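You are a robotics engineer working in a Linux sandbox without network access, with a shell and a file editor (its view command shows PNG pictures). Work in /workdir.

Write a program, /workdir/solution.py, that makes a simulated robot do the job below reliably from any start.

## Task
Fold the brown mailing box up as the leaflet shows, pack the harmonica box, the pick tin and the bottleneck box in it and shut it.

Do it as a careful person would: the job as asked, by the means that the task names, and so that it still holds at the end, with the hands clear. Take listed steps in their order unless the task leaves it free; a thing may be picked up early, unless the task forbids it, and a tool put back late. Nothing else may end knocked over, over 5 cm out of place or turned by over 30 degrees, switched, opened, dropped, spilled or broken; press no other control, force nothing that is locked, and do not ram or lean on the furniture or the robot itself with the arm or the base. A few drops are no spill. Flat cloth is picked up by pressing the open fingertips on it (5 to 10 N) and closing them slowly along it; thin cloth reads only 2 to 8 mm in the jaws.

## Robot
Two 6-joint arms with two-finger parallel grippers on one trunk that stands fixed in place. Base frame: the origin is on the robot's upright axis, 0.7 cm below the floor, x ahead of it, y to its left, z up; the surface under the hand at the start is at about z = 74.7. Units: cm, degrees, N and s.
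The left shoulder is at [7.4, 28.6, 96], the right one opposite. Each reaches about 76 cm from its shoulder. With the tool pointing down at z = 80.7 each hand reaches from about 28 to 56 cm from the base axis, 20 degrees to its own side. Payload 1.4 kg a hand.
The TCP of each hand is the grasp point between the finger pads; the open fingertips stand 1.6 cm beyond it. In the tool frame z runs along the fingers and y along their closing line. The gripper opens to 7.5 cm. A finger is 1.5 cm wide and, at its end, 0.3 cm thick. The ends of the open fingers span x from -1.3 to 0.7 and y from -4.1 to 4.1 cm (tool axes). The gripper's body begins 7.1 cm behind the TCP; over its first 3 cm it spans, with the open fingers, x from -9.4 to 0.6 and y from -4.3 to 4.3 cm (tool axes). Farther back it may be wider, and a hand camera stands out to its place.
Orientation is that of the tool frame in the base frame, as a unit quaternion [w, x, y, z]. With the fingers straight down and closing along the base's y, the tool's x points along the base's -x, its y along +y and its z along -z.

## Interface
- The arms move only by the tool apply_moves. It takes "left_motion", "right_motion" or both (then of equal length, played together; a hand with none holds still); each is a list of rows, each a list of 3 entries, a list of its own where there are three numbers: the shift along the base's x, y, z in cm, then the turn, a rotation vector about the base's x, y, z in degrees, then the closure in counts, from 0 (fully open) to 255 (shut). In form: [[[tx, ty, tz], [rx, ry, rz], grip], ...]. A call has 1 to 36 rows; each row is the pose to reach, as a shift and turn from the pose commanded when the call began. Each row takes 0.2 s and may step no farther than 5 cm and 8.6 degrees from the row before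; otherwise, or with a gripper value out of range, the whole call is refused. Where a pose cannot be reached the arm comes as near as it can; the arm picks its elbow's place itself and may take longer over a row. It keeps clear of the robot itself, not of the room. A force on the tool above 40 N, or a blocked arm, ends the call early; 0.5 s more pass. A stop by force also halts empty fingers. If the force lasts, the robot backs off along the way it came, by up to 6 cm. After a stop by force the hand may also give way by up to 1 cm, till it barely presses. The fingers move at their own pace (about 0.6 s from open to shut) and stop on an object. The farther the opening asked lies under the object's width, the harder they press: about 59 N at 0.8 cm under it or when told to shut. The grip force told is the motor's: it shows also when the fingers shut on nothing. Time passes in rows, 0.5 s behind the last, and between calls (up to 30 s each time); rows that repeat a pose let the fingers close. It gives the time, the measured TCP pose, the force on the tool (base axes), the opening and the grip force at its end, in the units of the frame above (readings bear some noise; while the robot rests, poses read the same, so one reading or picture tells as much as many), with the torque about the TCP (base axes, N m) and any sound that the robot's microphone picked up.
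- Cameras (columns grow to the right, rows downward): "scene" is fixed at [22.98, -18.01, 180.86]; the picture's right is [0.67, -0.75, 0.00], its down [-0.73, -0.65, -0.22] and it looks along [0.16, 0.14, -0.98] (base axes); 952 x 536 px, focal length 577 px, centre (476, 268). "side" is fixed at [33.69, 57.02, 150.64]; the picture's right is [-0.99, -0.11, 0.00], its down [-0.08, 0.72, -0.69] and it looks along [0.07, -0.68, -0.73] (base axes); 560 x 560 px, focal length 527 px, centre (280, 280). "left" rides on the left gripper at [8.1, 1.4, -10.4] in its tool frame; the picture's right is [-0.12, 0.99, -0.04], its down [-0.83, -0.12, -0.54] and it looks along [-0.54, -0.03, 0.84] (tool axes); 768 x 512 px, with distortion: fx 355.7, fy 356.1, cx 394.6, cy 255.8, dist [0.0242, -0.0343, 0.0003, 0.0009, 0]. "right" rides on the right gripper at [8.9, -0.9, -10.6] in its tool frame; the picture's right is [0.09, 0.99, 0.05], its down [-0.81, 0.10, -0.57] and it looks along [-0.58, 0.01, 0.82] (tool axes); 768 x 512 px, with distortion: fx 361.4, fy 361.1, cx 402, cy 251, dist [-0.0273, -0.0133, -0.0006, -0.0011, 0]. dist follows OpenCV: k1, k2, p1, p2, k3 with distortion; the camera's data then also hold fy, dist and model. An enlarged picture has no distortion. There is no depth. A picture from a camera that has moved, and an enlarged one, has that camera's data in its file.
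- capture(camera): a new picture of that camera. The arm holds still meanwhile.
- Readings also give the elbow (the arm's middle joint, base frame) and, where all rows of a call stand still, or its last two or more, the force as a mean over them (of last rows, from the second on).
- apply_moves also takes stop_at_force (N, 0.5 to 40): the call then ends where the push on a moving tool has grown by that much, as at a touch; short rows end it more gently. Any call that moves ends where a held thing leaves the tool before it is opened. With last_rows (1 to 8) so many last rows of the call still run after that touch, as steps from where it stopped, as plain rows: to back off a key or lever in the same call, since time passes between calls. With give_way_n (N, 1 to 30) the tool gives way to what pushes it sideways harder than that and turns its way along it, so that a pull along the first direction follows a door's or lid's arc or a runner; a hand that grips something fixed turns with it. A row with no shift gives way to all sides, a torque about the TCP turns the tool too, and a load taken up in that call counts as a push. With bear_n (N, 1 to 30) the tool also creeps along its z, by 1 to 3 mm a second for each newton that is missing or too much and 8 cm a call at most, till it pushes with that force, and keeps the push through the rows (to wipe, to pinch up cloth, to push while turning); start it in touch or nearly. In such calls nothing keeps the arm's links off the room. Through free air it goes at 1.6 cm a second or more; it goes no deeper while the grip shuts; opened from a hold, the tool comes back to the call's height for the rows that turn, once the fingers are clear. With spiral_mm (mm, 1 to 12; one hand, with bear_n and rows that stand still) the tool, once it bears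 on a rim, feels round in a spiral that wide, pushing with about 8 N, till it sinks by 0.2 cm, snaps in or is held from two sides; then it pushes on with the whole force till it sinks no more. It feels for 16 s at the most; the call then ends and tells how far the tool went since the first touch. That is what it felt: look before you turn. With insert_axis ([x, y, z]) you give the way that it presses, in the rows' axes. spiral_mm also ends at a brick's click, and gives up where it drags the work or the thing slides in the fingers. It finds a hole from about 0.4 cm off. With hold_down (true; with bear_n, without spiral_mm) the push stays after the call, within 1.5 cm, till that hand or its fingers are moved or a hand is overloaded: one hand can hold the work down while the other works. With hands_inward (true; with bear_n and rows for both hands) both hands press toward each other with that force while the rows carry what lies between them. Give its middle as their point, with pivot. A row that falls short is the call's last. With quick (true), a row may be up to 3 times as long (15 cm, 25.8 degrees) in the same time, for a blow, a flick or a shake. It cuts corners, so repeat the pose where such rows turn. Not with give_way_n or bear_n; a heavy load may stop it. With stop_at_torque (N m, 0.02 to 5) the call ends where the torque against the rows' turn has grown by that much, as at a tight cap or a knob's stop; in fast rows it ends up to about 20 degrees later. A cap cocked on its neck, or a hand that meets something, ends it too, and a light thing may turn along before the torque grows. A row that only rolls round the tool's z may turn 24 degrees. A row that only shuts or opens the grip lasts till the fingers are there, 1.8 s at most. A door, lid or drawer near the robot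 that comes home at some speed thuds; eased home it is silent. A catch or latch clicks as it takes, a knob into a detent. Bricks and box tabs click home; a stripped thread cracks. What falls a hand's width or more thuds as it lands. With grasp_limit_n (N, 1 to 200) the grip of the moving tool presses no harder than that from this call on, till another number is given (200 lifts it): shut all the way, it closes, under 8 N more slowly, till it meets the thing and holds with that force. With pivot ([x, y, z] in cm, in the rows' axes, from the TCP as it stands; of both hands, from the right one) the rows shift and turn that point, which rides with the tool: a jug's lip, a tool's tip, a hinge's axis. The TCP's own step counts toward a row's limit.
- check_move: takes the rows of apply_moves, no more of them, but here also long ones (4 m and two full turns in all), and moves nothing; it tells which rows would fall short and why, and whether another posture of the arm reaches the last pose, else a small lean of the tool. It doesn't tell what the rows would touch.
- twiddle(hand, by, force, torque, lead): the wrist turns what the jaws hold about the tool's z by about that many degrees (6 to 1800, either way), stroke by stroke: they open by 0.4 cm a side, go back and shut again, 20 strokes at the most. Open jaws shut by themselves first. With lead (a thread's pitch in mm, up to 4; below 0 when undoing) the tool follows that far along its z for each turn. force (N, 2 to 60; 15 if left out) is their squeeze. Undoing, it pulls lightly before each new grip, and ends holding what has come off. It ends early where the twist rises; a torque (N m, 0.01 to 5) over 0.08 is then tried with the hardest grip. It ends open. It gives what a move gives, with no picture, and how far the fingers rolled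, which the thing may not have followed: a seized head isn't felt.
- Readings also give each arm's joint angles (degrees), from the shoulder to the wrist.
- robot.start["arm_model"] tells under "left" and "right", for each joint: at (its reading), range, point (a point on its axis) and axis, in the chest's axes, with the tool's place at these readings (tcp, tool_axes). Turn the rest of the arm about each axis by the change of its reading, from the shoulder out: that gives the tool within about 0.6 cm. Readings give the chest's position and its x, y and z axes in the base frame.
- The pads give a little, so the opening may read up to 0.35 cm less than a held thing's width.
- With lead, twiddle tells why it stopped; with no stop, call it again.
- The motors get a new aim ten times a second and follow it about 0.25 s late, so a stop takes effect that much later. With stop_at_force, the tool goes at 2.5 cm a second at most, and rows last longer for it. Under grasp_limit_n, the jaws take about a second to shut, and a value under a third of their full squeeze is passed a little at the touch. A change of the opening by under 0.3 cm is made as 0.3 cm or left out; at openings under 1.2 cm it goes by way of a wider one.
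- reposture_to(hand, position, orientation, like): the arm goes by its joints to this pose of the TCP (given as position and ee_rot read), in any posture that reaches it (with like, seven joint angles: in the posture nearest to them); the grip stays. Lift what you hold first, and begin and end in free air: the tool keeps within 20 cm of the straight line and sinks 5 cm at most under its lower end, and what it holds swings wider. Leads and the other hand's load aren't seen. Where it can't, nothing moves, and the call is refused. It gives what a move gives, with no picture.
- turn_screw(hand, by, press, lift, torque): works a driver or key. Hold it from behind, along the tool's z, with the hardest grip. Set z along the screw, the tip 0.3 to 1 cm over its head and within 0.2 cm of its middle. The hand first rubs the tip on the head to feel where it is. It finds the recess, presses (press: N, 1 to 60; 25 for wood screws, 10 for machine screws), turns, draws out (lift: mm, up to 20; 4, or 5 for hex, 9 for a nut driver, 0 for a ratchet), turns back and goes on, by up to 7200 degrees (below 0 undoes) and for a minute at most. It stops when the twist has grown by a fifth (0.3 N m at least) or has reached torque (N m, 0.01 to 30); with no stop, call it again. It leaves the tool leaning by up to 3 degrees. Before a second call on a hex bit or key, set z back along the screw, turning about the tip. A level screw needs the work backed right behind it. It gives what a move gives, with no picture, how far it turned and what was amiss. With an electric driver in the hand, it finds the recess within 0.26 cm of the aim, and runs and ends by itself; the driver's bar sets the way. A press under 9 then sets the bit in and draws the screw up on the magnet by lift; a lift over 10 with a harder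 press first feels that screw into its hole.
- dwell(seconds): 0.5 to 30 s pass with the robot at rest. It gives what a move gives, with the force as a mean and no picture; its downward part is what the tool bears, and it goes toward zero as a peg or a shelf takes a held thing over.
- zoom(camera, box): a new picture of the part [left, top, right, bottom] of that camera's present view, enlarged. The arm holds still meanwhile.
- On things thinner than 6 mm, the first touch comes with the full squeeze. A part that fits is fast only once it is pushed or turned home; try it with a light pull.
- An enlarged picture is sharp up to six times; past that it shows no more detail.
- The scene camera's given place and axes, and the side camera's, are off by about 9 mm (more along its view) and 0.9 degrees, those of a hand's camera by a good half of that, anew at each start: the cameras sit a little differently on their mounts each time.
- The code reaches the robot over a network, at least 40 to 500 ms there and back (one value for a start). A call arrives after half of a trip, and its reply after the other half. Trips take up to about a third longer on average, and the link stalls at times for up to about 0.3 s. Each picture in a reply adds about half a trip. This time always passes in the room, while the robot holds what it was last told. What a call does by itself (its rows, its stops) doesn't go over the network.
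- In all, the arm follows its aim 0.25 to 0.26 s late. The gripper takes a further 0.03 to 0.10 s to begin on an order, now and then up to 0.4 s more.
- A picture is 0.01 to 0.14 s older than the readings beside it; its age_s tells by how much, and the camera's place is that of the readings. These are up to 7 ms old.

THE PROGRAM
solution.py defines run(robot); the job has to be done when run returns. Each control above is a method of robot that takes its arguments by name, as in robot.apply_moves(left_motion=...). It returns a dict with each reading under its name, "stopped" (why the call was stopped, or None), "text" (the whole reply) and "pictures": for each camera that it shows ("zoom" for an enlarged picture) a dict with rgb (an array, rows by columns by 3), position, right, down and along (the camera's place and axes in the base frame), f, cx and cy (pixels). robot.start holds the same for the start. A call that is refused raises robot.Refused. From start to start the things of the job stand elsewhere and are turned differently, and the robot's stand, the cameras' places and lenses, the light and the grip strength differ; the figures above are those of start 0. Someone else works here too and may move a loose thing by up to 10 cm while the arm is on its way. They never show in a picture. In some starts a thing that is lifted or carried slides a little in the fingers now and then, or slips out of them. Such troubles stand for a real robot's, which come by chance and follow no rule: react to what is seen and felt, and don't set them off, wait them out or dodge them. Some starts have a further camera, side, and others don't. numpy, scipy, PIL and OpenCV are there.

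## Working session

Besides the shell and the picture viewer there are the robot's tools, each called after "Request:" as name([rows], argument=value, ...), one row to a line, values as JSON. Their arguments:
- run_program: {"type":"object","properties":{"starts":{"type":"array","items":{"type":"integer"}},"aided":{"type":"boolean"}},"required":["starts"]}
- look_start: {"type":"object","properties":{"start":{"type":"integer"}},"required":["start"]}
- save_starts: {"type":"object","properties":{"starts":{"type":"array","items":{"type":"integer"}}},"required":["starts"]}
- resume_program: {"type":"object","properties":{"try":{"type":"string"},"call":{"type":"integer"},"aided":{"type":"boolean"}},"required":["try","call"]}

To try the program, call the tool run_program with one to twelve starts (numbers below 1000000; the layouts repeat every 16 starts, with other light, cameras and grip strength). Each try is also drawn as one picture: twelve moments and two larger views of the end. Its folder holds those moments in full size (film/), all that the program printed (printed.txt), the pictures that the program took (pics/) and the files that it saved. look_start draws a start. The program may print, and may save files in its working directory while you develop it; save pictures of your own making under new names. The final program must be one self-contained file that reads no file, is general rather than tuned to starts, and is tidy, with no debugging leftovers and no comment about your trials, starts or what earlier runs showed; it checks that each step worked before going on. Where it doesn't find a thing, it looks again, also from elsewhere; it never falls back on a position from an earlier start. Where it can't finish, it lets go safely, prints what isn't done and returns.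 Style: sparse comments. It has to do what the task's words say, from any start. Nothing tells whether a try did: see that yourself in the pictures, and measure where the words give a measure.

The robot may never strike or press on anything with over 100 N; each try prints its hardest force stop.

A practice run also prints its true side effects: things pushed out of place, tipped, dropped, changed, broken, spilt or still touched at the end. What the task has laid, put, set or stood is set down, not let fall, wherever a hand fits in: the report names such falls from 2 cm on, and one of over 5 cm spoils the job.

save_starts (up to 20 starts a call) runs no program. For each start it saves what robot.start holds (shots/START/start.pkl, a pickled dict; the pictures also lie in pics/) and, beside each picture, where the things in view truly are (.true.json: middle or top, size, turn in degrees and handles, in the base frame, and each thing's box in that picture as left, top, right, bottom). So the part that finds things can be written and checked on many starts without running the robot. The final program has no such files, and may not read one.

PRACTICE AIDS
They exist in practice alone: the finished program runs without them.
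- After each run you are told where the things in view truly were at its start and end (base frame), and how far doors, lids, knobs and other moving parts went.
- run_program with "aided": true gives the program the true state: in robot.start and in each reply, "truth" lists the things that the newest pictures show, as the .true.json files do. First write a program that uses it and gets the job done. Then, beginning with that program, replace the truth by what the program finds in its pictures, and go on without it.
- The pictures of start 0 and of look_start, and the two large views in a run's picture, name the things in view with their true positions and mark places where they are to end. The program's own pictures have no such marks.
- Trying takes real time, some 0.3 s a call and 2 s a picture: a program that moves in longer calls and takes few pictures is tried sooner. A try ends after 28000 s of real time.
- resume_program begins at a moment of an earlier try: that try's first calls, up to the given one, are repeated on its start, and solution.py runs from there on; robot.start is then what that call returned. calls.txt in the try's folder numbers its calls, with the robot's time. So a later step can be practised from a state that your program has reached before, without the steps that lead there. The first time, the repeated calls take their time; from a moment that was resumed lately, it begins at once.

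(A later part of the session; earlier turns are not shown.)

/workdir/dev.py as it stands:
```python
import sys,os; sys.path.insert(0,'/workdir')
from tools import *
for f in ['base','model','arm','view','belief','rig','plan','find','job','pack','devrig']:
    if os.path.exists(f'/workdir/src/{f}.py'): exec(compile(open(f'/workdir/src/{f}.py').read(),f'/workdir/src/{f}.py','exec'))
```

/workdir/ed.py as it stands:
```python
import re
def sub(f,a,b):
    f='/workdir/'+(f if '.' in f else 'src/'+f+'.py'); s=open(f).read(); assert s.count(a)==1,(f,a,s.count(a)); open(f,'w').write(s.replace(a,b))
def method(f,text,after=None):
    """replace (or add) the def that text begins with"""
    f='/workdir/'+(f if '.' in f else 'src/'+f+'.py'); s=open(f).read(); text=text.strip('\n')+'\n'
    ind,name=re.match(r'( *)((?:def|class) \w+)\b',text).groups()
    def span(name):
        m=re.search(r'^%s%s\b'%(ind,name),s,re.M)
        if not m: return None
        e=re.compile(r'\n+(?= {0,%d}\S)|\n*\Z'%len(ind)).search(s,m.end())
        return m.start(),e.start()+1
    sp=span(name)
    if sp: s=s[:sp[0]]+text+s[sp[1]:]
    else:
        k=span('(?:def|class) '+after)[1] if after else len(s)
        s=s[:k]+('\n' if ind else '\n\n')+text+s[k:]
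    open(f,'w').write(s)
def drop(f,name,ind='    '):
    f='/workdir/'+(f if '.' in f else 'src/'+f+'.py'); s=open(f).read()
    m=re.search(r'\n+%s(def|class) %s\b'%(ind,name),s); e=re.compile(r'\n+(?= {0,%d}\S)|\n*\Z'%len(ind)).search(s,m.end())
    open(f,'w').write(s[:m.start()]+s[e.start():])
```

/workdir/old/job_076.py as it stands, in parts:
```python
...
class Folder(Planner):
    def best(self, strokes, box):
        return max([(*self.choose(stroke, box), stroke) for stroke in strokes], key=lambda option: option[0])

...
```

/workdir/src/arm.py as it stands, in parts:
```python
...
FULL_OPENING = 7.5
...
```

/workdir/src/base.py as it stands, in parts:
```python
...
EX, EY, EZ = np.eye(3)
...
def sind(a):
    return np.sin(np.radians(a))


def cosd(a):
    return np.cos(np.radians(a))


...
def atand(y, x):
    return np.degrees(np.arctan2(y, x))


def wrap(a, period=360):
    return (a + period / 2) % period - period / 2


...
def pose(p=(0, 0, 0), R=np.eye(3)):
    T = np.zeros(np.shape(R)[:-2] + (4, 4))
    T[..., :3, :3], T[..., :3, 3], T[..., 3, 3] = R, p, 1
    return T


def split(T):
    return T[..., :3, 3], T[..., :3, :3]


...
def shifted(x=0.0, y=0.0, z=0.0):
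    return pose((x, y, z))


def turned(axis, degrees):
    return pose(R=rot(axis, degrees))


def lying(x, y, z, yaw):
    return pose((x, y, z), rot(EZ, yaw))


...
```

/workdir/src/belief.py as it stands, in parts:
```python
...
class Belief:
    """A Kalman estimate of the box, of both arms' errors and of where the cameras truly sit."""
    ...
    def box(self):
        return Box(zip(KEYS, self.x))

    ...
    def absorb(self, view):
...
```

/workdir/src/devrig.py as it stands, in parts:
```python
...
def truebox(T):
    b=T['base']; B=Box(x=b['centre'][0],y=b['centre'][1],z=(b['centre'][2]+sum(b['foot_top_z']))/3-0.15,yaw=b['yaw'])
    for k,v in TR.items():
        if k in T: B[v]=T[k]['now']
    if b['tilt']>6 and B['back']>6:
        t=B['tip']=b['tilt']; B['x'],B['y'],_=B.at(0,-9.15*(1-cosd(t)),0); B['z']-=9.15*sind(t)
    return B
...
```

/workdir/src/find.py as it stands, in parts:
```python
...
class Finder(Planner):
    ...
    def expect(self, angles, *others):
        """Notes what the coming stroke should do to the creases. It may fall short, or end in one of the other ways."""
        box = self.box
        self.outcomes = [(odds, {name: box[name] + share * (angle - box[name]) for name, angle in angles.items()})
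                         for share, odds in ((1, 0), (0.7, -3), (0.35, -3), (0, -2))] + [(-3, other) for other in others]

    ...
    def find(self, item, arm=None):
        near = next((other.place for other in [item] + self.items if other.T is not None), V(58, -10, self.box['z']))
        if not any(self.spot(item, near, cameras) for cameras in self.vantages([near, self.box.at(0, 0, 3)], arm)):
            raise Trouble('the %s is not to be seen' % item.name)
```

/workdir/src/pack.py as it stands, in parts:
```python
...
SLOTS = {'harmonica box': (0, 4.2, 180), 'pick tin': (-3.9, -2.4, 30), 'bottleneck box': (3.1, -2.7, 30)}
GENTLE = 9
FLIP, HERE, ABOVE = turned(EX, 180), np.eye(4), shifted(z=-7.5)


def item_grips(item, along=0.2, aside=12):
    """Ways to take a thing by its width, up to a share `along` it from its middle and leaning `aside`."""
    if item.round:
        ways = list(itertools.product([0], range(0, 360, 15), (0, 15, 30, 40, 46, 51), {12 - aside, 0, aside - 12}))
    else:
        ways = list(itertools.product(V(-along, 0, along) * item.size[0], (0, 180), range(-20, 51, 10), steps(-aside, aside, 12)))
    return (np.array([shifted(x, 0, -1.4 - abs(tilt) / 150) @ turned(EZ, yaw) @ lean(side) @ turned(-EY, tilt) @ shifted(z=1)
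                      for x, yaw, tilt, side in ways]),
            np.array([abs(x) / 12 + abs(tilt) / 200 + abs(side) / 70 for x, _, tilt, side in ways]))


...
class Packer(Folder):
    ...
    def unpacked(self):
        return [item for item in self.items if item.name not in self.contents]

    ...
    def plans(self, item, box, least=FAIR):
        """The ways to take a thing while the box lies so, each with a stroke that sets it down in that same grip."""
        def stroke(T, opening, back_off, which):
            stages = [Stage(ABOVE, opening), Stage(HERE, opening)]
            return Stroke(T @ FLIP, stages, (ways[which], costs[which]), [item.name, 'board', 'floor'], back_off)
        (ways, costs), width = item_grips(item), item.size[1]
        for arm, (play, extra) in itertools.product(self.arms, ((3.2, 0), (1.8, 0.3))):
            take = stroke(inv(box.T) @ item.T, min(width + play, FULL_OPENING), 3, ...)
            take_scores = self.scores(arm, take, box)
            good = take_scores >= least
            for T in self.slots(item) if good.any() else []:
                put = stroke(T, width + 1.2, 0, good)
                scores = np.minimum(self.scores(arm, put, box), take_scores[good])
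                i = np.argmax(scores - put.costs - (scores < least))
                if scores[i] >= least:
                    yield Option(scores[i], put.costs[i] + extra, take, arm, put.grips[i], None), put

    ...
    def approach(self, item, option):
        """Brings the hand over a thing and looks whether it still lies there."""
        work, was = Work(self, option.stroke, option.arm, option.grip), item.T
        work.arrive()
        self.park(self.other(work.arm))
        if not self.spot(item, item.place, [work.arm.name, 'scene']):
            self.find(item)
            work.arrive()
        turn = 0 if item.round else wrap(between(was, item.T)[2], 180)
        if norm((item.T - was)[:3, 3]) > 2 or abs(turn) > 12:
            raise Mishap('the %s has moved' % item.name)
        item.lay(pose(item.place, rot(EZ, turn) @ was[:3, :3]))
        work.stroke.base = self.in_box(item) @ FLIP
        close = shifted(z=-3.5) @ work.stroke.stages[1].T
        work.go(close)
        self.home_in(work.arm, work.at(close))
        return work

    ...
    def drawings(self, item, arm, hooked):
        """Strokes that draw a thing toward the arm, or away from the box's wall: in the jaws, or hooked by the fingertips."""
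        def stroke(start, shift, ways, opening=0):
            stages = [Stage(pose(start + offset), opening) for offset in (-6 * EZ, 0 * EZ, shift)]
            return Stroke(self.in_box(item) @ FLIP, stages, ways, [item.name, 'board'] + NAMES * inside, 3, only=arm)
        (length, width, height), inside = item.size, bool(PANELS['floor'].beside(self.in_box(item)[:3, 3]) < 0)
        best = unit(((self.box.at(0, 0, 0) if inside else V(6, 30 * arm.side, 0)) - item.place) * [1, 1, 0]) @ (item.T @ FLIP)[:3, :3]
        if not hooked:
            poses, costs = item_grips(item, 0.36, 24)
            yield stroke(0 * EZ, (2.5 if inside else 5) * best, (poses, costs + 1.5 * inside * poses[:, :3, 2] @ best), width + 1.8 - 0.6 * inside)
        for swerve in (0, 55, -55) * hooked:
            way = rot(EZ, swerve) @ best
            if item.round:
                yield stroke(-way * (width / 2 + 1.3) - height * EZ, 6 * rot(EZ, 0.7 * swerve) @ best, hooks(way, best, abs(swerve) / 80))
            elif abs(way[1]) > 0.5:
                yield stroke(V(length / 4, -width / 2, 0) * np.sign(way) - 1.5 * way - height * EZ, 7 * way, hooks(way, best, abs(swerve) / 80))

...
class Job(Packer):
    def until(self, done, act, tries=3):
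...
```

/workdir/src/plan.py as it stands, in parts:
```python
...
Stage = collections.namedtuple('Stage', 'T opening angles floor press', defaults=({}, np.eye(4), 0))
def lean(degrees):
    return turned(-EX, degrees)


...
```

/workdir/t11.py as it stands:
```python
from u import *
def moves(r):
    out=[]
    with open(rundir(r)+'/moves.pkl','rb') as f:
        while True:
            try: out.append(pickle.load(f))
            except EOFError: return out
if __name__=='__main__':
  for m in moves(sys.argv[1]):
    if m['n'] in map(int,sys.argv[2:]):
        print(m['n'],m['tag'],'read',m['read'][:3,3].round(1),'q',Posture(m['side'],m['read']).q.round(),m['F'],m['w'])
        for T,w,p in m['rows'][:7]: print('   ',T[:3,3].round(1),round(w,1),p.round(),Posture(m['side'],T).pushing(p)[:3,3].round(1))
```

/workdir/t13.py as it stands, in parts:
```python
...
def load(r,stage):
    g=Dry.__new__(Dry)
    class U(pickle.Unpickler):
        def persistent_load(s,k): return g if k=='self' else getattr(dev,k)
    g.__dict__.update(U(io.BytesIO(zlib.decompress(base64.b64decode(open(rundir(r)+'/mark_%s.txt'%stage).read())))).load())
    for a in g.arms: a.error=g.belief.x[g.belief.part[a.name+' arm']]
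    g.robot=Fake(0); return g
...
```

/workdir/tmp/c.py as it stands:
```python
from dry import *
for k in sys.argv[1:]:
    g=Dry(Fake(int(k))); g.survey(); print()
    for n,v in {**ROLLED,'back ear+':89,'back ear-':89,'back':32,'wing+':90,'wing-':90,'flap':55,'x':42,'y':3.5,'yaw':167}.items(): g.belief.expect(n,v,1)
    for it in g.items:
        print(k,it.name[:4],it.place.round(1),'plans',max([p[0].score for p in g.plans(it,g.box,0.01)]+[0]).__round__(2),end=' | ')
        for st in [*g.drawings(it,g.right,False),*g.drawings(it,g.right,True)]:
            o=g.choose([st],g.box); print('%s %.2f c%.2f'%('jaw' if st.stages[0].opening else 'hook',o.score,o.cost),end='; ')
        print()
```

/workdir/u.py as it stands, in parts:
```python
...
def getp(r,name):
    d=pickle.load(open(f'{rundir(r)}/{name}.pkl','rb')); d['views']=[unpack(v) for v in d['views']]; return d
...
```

```bash
cd /workdir && for d in runs/090_*; do echo $d; grep -h "RES\|MISHAP\|!!" $d/log.txt | cut -c1-130; done
```

```text
runs/090_start29
RES pick hook score 0.30 cost 1.23 reach 68.7 gain 3.5 of 4.3 turn -1.0 tilt 0 others 0.0
RES pick jaw score 0.73 cost 0.50 reach 65.3 gain 4.8 of 4.9 turn 1.0 tilt 13 others 0.0
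RES bott jaw score 0.45 cost 0.69 reach 68.0 gain 4.2 of 4.2 turn 0.0 tilt 0 others 0.0
RES harm jaw score 0.25 cost 0.91 reach 69.0 gain 3.6 of 3.6 turn 3.0 tilt 0 others 0.0
RES harm jaw score 0.64 cost 0.56 reach 65.3 gain 4.1 of 4.1 turn 0.0 tilt 7 others 0.0
RES harm jaw score 0.67 cost 0.89 reach 61.2 gain 1.1 of 2.8 turn -1.0 tilt 93 others 0.0
RES harm jaw score 0.77 cost 0.95 reach 60.2 gain 5.6 of 5.7 turn 7.0 tilt 90 others 0.0
RES harm jaw score 0.01 cost 0.84 reach 54.6 gain 3.9 of 4.2 turn 0.0 tilt 90 others 0.0
RES harm hook score 0.07 cost 1.28 reach 66.8 gain 2.1 of 5.2 turn 13.0 tilt 90 others 0.0
runs/090_start38
RES harm hook score 1.00 cost 0.27 reach 65.7 gain 3.0 of 3.0 turn -25.0 tilt 0 others 0.0
RES harm jaw score 1.00 cost 0.71 reach 62.8 gain -0.9 of 0.9 turn 2.0 tilt 0 others 0.0
RES harm jaw score 0.73 cost 0.56 reach 63.6 gain -0.5 of 0.6 turn 5.0 tilt 0 others 0.0
RES harm hook score 1.00 cost 0.15 reach 64.1 gain 0.7 of 0.7 turn -5.0 tilt 0 others 0.0
RES harm jaw score 0.73 cost 0.59 reach 63.4 gain -0.5 of 0.5 turn 4.0 tilt 0 others 0.0
RES harm hook score 1.00 cost 0.15 reach 63.9 gain 0.8 of 0.8 turn -4.0 tilt 0 others 0.0
RES harm jaw score 0.84 cost 0.59 reach 63.1 gain -0.6 of 0.7 turn 4.0 tilt 0 others 0.0
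RES harm jaw score 0.23 cost 0.56 reach 63.7 gain -0.6 of 0.6 turn 4.0 tilt 0 others 0.0
RES harm hook score 1.00 cost 0.16 reach 64.3 gain 0.7 of 0.7 turn -4.0 tilt 0 others 0.0
RES harm hook score 1.00 cost 0.09 reach 63.6 gain 1.1 of 1.1 turn -5.0 tilt 0 others 0.0
RES harm jaw score 0.80 cost 0.60 reach 62.5 gain -0.6 of 0.6 turn 4.0 tilt 0 others 0.0
RES harm jaw score 0.55 cost 0.61 reach 63.1 gain 3.6 of 3.6 turn 0.0 tilt 0 others 0.0
RES harm jaw score 0.98 cost 0.61 reach 59.5 gain -0.4 of 0.6 turn 5.0 tilt 0 others 0.0
RES harm jaw score 0.95 cost 0.46 reach 59.9 gain -0.2 of 0.4 turn 3.0 tilt 0 others 0.0
RES harm jaw score 1.00 cost 0.56 reach 60.0 gain 3.2 of 3.2 turn 0.0 tilt 0 others 0.0
RES harm jaw score 1.00 cost 0.40 reach 56.8 gain 3.6 of 3.6 turn 1.0 tilt 0 others 0.0
RES harm jaw score 1.00 cost 0.20 reach 53.2 gain 4.3 of 4.3 turn 0.0 tilt 0 others 0.0
runs/090_start45
RES pick hook score 0.30 cost 1.24 reach 68.7 gain 3.0 of 3.8 turn -1.0 tilt 0 others 0.0
RES harm jaw score 0.51 cost 0.79 reach 69.0 gain 4.3 of 4.3 turn -1.0 tilt 0 others 0.0
RES harm jaw score 0.91 cost 0.93 reach 64.6 gain 3.7 of 3.8 turn -2.0 tilt 7 others 0.0
runs/090_start46
RES bott hook score 0.97 cost 0.27 reach 67.1 gain 4.1 of 4.1 turn -10.0 tilt 0 others 0.0
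RES bott jaw score 1.00 cost 0.71 reach 63.0 gain -1.0 of 1.0 turn -2.0 tilt 0 others 0.0
RES bott jaw score 1.00 cost 0.56 reach 64.0 gain 3.0 of 3.0 turn 0.0 tilt 0 others 0.0
runs/090_start61
RES harm jaw score 0.50 cost 0.79 reach 69.0 gain 3.8 of 3.8 turn 0.0 tilt 0 others 0.0
RES pick hook score 0.48 cost 0.70 reach 68.7 gain 3.3 of 4.2 turn -1.0 tilt 0 others 0.0
RES pick jaw score 0.76 cost 0.35 reach 65.5 gain 4.8 of 4.8 turn 0.0 tilt 14 others 0.0
```

```bash
cd /workdir && cat > tmp/c2.py <<'EOF'
from t11 import *
for r in ['090_start38','090_start46','090_start29','090_start45']:
    M=[m for m in moves(r) if m['tag']=='draw']
    for a,b,c in zip(M,M[1:],M[2:]):
        if a['rows'][-1][1]>3 and b['rows'][-1][1]==0 and len(b['rows'])==6:
            T=b['rows'][-1][0]
            print(r[-2:],b['n'],'aside %.0f tilt %.0f'%(np.degrees(np.arcsin(T[2,1])),atand(T[2,0],-T[2,2])),'dz %.1f %.1f'%((a['read']-a['sent'])[2,3],(b['read']-b['sent'])[2,3]),'w %.1f %.1f'%(b['w'],c['w']),end=' | ')
EOF
./py tmp/c2.py
```

```text
38 94 aside -24 tilt -40 dz 2.4 1.3 w 0.0 0.0 | 38 107 aside -24 tilt -40 dz 2.7 1.4 w 0.0 0.0 | 38 132 aside -24 tilt -40 dz 2.7 1.4 w 0.0 0.0 | 38 158 aside -24 tilt -40 dz 2.5 1.3 w 0.0 0.0 | 38 171 aside -24 tilt -40 dz 2.7 1.5 w 0.0 0.0 | 38 208 aside -24 tilt -40 dz 2.5 1.3 w 0.0 0.0 | 38 221 aside 24 tilt 20 dz 0.3 0.3 w 4.0 3.8 | 38 233 aside -24 tilt -20 dz 2.5 1.4 w 0.0 0.0 | 38 246 aside -24 tilt -20 dz 2.5 1.5 w 0.0 0.0 | 38 259 aside 24 tilt 10 dz 0.4 0.3 w 3.9 3.7 | 38 272 aside 24 tilt 10 dz 0.5 0.4 w 3.9 3.8 | 38 285 aside 12 tilt 0 dz 0.3 0.2 w 3.8 3.8 | 46 99 aside -24 tilt -40 dz 2.9 1.9 w 0.0 0.0 | 46 112 aside -24 tilt -40 dz 0.6 0.7 w 3.1 3.0 | 29 54 aside -12 tilt -51 dz 0.6 0.2 w 4.8 4.8 | 29 83 aside 12 tilt -50 dz 0.5 0.7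 w 3.0 3.0 | 29 112 aside 24 tilt -40 dz 0.5 0.6 w 3.9 3.8 | 29 124 aside 24 tilt -40 dz 0.5 0.6 w 3.9 3.8 | 29 136 aside 24 tilt -40 dz 2.8 1.8 w 0.0 0.0 | 29 155 aside 24 tilt -40 dz 0.5 0.5 w 2.9 2.6 | 29 167 aside 24 tilt -30 dz 0.4 0.6 w 2.6 2.6 | 45 87 aside 12 tilt -50 dz 0.4 0.4 w 3.6 3.6 | 45 98 aside 24 tilt -50 dz 0.6 0.4 w 3.8 3.8 | 
```

```bash
cd /workdir && cat > tmp/e.py <<'EOF'
from ed import *
sub('pack',"""    return (np.array([shifted(x, 0, -1.4 - abs(tilt) / 150) @ turned(EZ, yaw) @ lean(side) @ turned(-EY, tilt) @ shifted(z=1)
                      for x, yaw, tilt, side in ways]),""","""    return (np.array([lying(x, 0, cosd(tilt) - 1.4 - abs(tilt) / 150 - abs(side) / 200, yaw) @ shifted(-sind(tilt)) @ lean(side) @ turned(-EY, tilt)
                      for x, yaw, tilt, side in ways]),""")
sub('pack',"GENTLE = 9\n","GENTLE = 9\nPLAYS = ((3.2, 0), (1.8, 0.3))\n")
sub('pack',"itertools.product(self.arms, ((3.2, 0), (1.8, 0.3)))","itertools.product(self.arms, PLAYS)")
sub('pack',"""        def stroke(start, shift, ways, opening=0):
            stages = [Stage(pose(start + offset), opening) for offset in (-6 * EZ, 0 * EZ, shift)]
""","""        def stroke(start, shift, ways, opening=0, turn=0):
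            stages = [Stage(pose(start) @ T, min(opening, FULL_OPENING)) for T in (shifted(z=-6), HERE, lying(*shift, turn))]
""")
sub('pack',"""        if not hooked:
            poses, costs = item_grips(item, 0.36, 24)
            yield stroke(0 * EZ, (2.5 if inside else 5) * best, (poses, costs + 1.5 * inside * poses[:, :3, 2] @ best), width + 1.8 - 0.6 * inside)
""","""        poses, costs = item_grips(item, 0.36, 24)
        if inside:
            yield stroke(0 * EZ, 2.5 * best, (poses, costs + 1.5 * poses[:, :3, 2] @ best), width + 1.2)
        elif not hooked:
            lengthwise = np.clip(wrap(atand(best[1], best[0]), 180), -40, 40) * (not item.round)
            for (play, extra), turn in itertools.product(PLAYS, {0, lengthwise / 2, lengthwise}):
                yield stroke(0 * EZ, 4.5 * best, (poses, costs + extra - abs(turn) / 100), width + play, turn)
""")
sub('pack',"""            self.find(item)
        if not self.until(lambda: not self.unpacked()""","""            self.find(item)
        if not any(self.plans(self.items[0], self.box)):
            self.arrangements = [each for each in self.arrangements if abs(cosd(self.box['yaw'] + each[0])) > 0.7]
        if not self.until(lambda: not self.unpacked()""")
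EOF
./py tmp/e.py; cat pp pk.py | head -30; time ./dd 13 6 14 2 9 12 113 106 206 213 | sed 's/.*end->/end->/'
```

```text
#!/bin/bash
cd /workdir; a=(); b=(); i=0; for k in "$@"; do if ((i++%2)); then b+=($k); else a+=($k); fi; done
./py pk.py "${a[@]}" > tmp/a.txt & ./py pk.py "${b[@]}" > tmp/b.txt; wait; cat tmp/a.txt tmp/b.txt | sort -k2 -n | sed 's/cameras scene side; //'
"""dry packing only: box at its usual place"""
from u import topview
from dry import *
def setup(k):
    g=Dry(Fake(k)); g.log=lambda *a:None; g.survey(); del g.log
    flip=cosd(g.box['yaw'])<0
    for n,v in {**ROLLED,'back ear+':89,'back ear-':89,'back':33,'flap':55,'wing+':88,'wing-':92}.items(): g.belief.expect(n,v,1)
    for _ in range(2):
        for p in g.places()[:1] if not _ else [g.place_for_packing() or g.box]:
            for n in PLACE: g.belief.expect(n,p[n],0.1)
    return g
def whyp(g,item):
    ways=item_grips(item)
    mk=lambda T,o,b:Stroke(T@FLIP,[Stage(ABOVE,o),Stage(HERE,o)],ways,[item.name,'board','floor'],b)
    take=mk(g.in_box(item),item.size[1]+1.8,3); print(item.name,item.place); why(g,take)
    for arm in g.arms:
        ts=g.scores(arm,take,g.box); ps=np.array([g.scores(arm,mk(T,item.size[1]+1.2,0),g.box) for a in g.arrangements for T in slot(item,a)]).max(0)
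        tl=np.degrees(np.arccos(ways[0][:,2,2])).round()
        print(' ',arm.name,'take',sorted(set(tl[ts>FAIR].astype(int).tolist())),'put',sorted(set(tl[ps>FAIR].astype(int).tolist())))
if __name__=='__main__':
  ims=[]
  for k in sys.argv[1:]:
    if k=='-v': Dry.loud=True; continue
    print('==',k,end=': '); g=setup(int(k)); t=time.time()
    if Dry.loud:
        ims.append(topview(g,[g.box],4))
        for it in g.items: whyp(g,it)
end->39,6,-175H; harm l t32 1.00; pick r t46 0.36; DRAG bott 0.99 a-24; bott r t23 0.86; shut->41,6,-175; t=624 cpu=29
end->40,5,177H; pick r t40 0.88; bott r t30 1.00; HOOK harm 1.00 a-50; harm r t51 0.20; t=610 cpu=21
== 9: at 40,15,-166; bc S+->44,6,-176; BE-->40,3,-186; bc FL->38,6,-176H; bc W+->42,9,-176H; bott l t51 0.14; DRAG harm 0.24 a24; harm l t32 0.17; DRAG pick 0.59 a-12; pick l t40 0.38; t=615 cpu=44
end->40,-6,-1H; harm r t50 0.24; pick r t46 0.36; bott r t51 0.37; t=611 cpu=22
== 13: at 41,11,160; bc S-->39,5,180; BE-->37,5,180; bc W+->39,5,190H; overbend W+->41,5,180H; DRAG bott 0.67 a-12; bott r t40 0.84; DRAG harm 0.84 a-24; harm r t50 0.16; HOOK pick 0.48 a-56; pick r t46 0.36; t=664 cpu=59
end->41,3,167H; harm r t41 0.63; pick r t40 0.54; HOOK bott 0.95 a56; bott r t50 0.21; t=655 cpu=35
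end->40,3,189H; pick r t40 0.70; bott r t23 0.96; HOOK harm 0.84 a56; DRAG harm 0.70 a-24; harm r t40 0.18; t=635 cpu=27
end->39,1,180H; harm r t41 1.00; pick r t40 0.43; bott r t40 1.00; t=610 cpu=19
end->41,2,146H; pick r t46 0.36; bott r t41 0.52; TROUBLE draw Trouble('no hand reaches the harmonica box'); t=521 cpu=25
== 213: at 42,10,164; bc S-->40,7,174; BE-->38,4,174; bc W+->40,4,194H; stand_up W+->46,10,174H; HOOK harm 0.95 a56; harm r t50 0.33; HOOK bott 0.18 a-56; bott r t50 0.33; TROUBLE draw Trouble('no hand reaches the pick tin'); t=590 cpu=28
real	3m3.003s
user	4m40.286s
sys	0m23.615s
```

```bash
cd /workdir && ./py tmp/c.py 206 213 2>&1 | grep -v ^cam | cut -c1-40; ./lg 088_start17 150 'MARK pack_all'; python3 tools.py -r 088_start17 -n '510<n<519' -c 4 -H 340; cat refit.py | head -30
```

```text
206 harm [ 74.5 -12.3  75.8] plans 0 | j
206 pick [ 69.1 -18.   75.8] plans 0.51 
206 bott [ 60.9 -16.6  75.8] plans 0.51 
213 harm [ 74.5 -11.2  75.5] plans 0 | j
213 pick [ 76.4 -18.9  75.5] plans 0 | j
213 bott [ 76.9 -27.2  75.5] plans 0 | j
runs/088_start17
   [486] shut sc+ri 0.54
[486] shut: 
[512] shut: B=88(95) L=94(83) FL=85(58)
   [518] shut sc+ri 0.49
[518] shut: B=88(96) L=94(83) FL=85(58)
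   [539] shut sc+le 0.52
[539] shut: FL=85(47)
[564] shut: L=94(86) FL=85(52)
   [570] shut sc+ri 0.48
[570] shut: B=88(93) L=94(86) FL=85(52)
[595] shut: B=88(96) L=94(86) FL=85(67)
/workdir/runs/088_start17 6
from u import *
d=getp(sys.argv[1],'f%04d'%int(sys.argv[2])); T=truebox(d['truth']); print({k:round(v,1) for k,v in T.items() if abs(v)>3})
for odds,guess in d['a'][0] if d['a'] else [(0,{})]:
    b=Belief(); b.x[:],b.C=d['before'][0].copy(),d['before'][1].copy()
    for k,(v,s) in guess.items(): b.expect(k,v,s)
    fits=[b.absorb(v) for v in d['views']]
    print(odds,{k:round(v[0],1) for k,v in guess.items()},[(round(f.score),round(f.support,2),f.good) for f in fits],{k:round(b.box[k],1) for k in guess})
```

View /workdir/tmp/v.png

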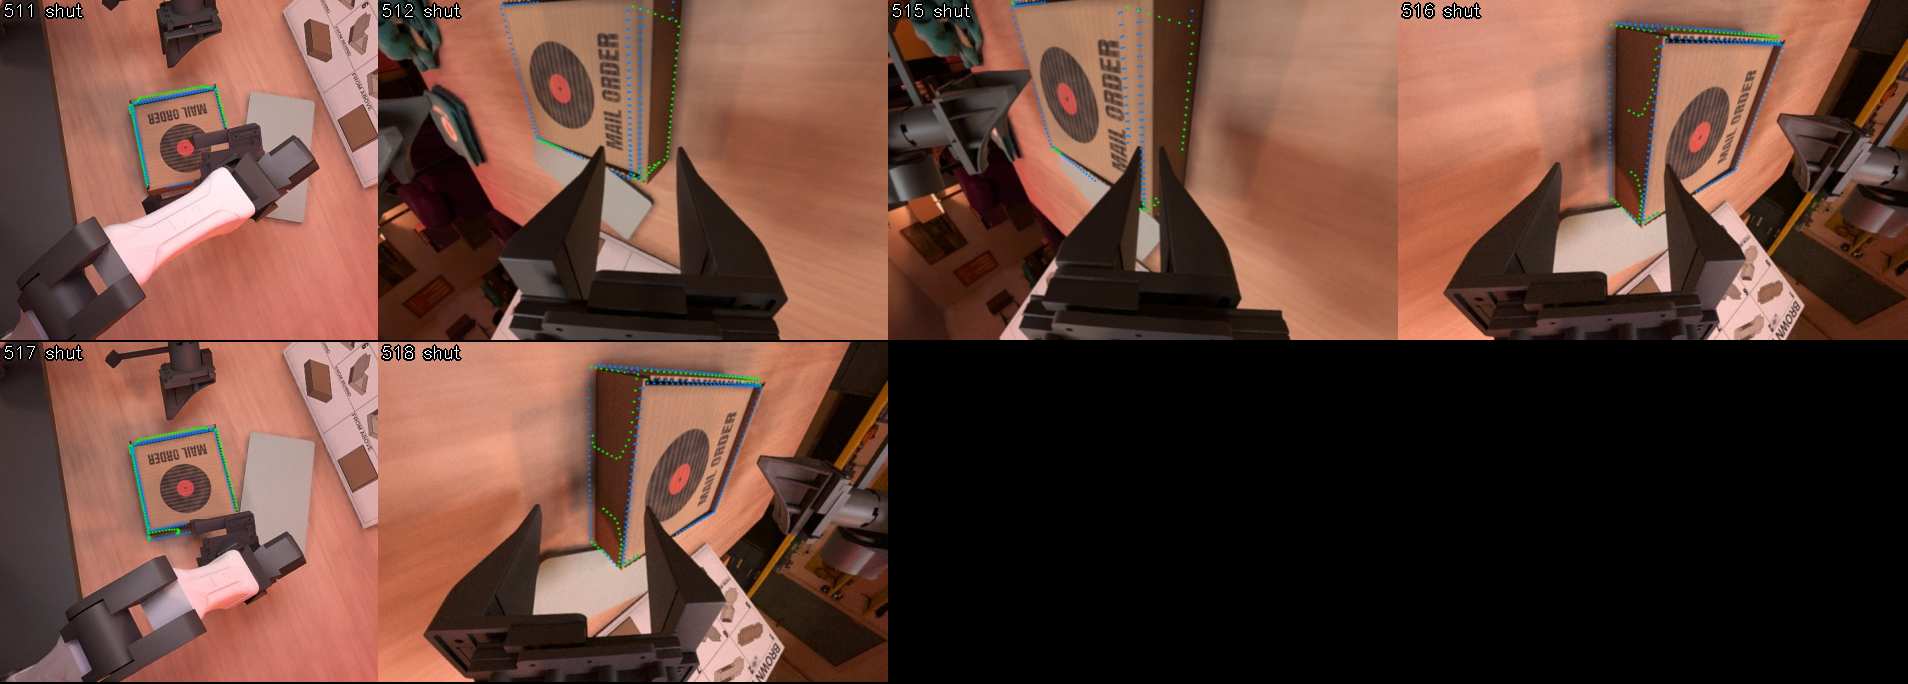

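```bash
cd /workdir && cat > t15.py <<'EOF'
from u import *
import glob
H=[(88,94,85),(86,81,88),(87,86,42),(56,55,52),(54,38,56),(84,67,48)]
for f in sorted(glob.glob('/workdir/runs/0[789]*/shots.pkl'))[int(sys.argv[1])::2]:
    r=f.split('/')[-2]
    for s in pickle.load(open(f,'rb')):
        if s['tag']!='shut' or not os.path.exists('/workdir/runs/%s/f%04d.pkl'%(r,s['n'])): continue
        try: d=getp(r,'f%04d'%s['n'])
        except Exception as e: continue
        if not d['a'] or not any('flap' in g for _,g in d['a'][0]): continue
        T=truebox(d['truth']); out=[]
        for h in H:
            b=Belief()
            if len(b.x)!=len(d['before'][0]): break
            b.x[:],b.C=d['before'][0].copy(),d['before'][1].copy()
            for k,v,sd in zip(('back','lid','flap'),h,(2,2,2) if h[1]>75 else (6,6,6)): b.expect(k,v,sd)
            fits=[b.absorb(v) for v in d['views']]
            out.append((round(sum(f.score for f in fits)),[round(b.box[k]) for k in('back','lid','flap')]))
        if out: print(r.replace('start',''),s['n'],len(d['views']),[round(T[k]) for k in('back','lid','flap')],[o[0]-max(out)[0] for o in out],max(out)[1],flush=True)
EOF
(./py t15.py 0 > tmp/a.txt & ./py t15.py 1 > tmp/b.txt; wait); cat tmp/a.txt tmp/b.txt | sort | tr -d ','
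```

```text
080_7 561 3 [88 94 85] [0 -52 -14 -92 -99 -15] [87 95 85]
081_14 556 2 [88 94 85] [0 -36 -31 -72 -77 -32] [87 95 85]
081_14 585 2 [88 94 85] [0 -40 -6 -75 -71 -37] [87 95 85]
081_4 532 3 [88 94 85] [0 -34 -65 -64 -54 -65] [87 95 85]
083_0 570 3 [84 68 44] [-53 -45 -19 -74 -60 0] [83 69 47]
083_12 528 2 [88 94 85] [0 -35 -23 -42 -24 -46] [87 95 85]
083_5 552 2 [88 94 85] [0 -36 -18 -55 -49 -28] [87 95 85]
084_10 633 3 [60 53 55] [-57 -92 -98 0 -50 -81] [60 52 56]
084_10 667 3 [87 86 43] [-51 -46 0 -104 -108 -8] [87 86 42]
084_11 617 3 [88 94 85] [0 -40 -26 -126 -127 -50] [88 94 85]
084_15 460 2 [86 80 89] [-23 0 -34 -88 -85 -17] [86 82 88]
084_6 690 3 [58 57 41] [-64 -70 -90 0 -66 -102] [59 56 38]
084_6 724 3 [53 55 38] [-67 -96 -88 0 -57 -118] [53 56 36]
084_6 756 3 [54 55 38] [-82 -80 -89 0 -53 -75] [55 53 37]
084_6 787 3 [54 56 38] [-32 -24 -26 -5 0 -34] [56 53 65]
084_6 819 3 [61 55 38] [-3 0 -15 -57 -51 -6] [89 81 88]
084_8 680 3 [57 56 42] [-75 -87 -116 0 -38 -76] [57 56 46]
084_8 713 3 [53 55 54] [-82 -89 -90 -99 0 -111] [53 55 60]
084_8 746 3 [53 55 51] [-94 -106 -104 -29 0 -62] [55 53 52]
084_8 778 3 [53 55 51] [-20 -12 -6 -31 -16 0] [84 67 48]
084_8 808 3 [53 55 51] [-33 0 -16 -51 -47 -27] [89 82 88]
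085_0 540 3 [88 94 85] [0 -37 -24 -83 -122 -39] [87 94 85]
085_0 567 3 [88 94 85] [0 -28 -43 -130 -121 -43] [88 95 85]
085_10 528 3 [88 94 85] [0 -38 -29 -85 -78 -51] [88 94 86]
085_11 576 3 [88 94 85] [0 -38 -92 -141 -152 -67] [88 93 85]
085_2 603 3 [88 94 85] [0 -13 -15 -87 -91 -39] [89 93 85]
085_3 673 3 [88 94 85] [0 -37 -46 -129 -140 -65] [88 94 85]
088_17 512 2 [88 94 85] [0 -38 -45 -85 -76 -41] [87 94 85]
088_17 539 2 [88 94 85] [0 -35 -35 -70 -70 -29] [88 94 85]
088_17 564 2 [88 94 85] [0 -39 -47 -78 -62 -45] [87 94 85]
088_17 595 2 [88 94 85] [0 -37 -48 -80 -73 -47] [88 94 85]
088_19 558 2 [88 94 85] [0 -15 -34 -82 -76 -37] [87 94 85]
088_20 523 3 [88 94 85] [0 -40 -41 -95 -78 -49] [87 93 85]
088_21 560 3 [84 67 46] [0 -19 -30 -50 -46 -47] [88 94 85]
088_21 590 3 [88 94 85] [0 -101 -24 -90 -110 -41] [88 94 85]
088_22 672 3 [88 94 85] [0 -35 -59 -129 -115 -47] [88 94 85]
088_23 529 3 [88 94 85] [0 -36 -54 -169 -126 -132] [88 93 85]
088_25 504 2 [88 94 85] [0 -11 -50 -104 -85 -67] [88 94 85]
088_28 509 2 [88 94 85] [0 -16 -41 -66 -81 -49] [88 93 85]
088_30 572 3 [88 94 85] [0 -49 -82 -119 -110 -37] [88 94 85]
088_31 499 3 [88 94 85] [0 -48 -51 -150 -129 -69] [88 94 85]
```

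```bash
cd /workdir && wc -l src/*.py && grep -n "SHUT\|AJAR" src/*.py && cat t15.py
```

```text
   190 src/arm.py
   123 src/base.py
   100 src/belief.py
   128 src/devlib.py
   139 src/devrig.py
   256 src/find.py
   505 src/job.py
   164 src/model.py
   320 src/pack.py
   259 src/plan.py
   165 src/rig.py
   121 src/view.py
  2470 total
src/job.py:53:SHUT = dict(back=89, lid=92, flap=86)
src/job.py:54:AJAR = [dict(zip(SHUT, angles)) for angles in ((86, 81, 88), (87, 86, 42), (56, 55, 52), (54, 38, 56))]
src/job.py:474:        holds += [above._replace(T=shifted(z=-2) @ above.T), tucking(169, 99), Stage(ON_LID, 4.4, SHUT)]
src/job.py:479:        self.expect(SHUT, *AJAR)
from u import *
import glob
H=[(88,94,85),(86,81,88),(87,86,42),(56,55,52),(54,38,56),(84,67,48)]
for f in sorted(glob.glob('/workdir/runs/0[789]*/shots.pkl'))[int(sys.argv[1])::2]:
    r=f.split('/')[-2]
    for s in pickle.load(open(f,'rb')):
        if s['tag']!='shut' or not os.path.exists('/workdir/runs/%s/f%04d.pkl'%(r,s['n'])): continue
        try: d=getp(r,'f%04d'%s['n'])
        except Exception as e: continue
        if not d['a'] or not any('flap' in g for _,g in d['a'][0]): continue
        T=truebox(d['truth']); out=[]
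        for h in H:
            b=Belief()
            if len(b.x)!=len(d['before'][0]): break
            b.x[:],b.C=d['before'][0].copy(),d['before'][1].copy()
            for k,v,sd in zip(('back','lid','flap'),h,(2,2,2) if h[1]>75 else (6,6,6)): b.expect(k,v,sd)
            fits=[b.absorb(v) for v in d['views']]
            out.append((round(sum(f.score for f in fits)),[round(b.box[k]) for k in('back','lid','flap')]))
        if out: print(r.replace('start',''),s['n'],len(d['views']),[round(T[k]) for k in('back','lid','flap')],[o[0]-max(out)[0] for o in out],max(out)[1],flush=True)
```

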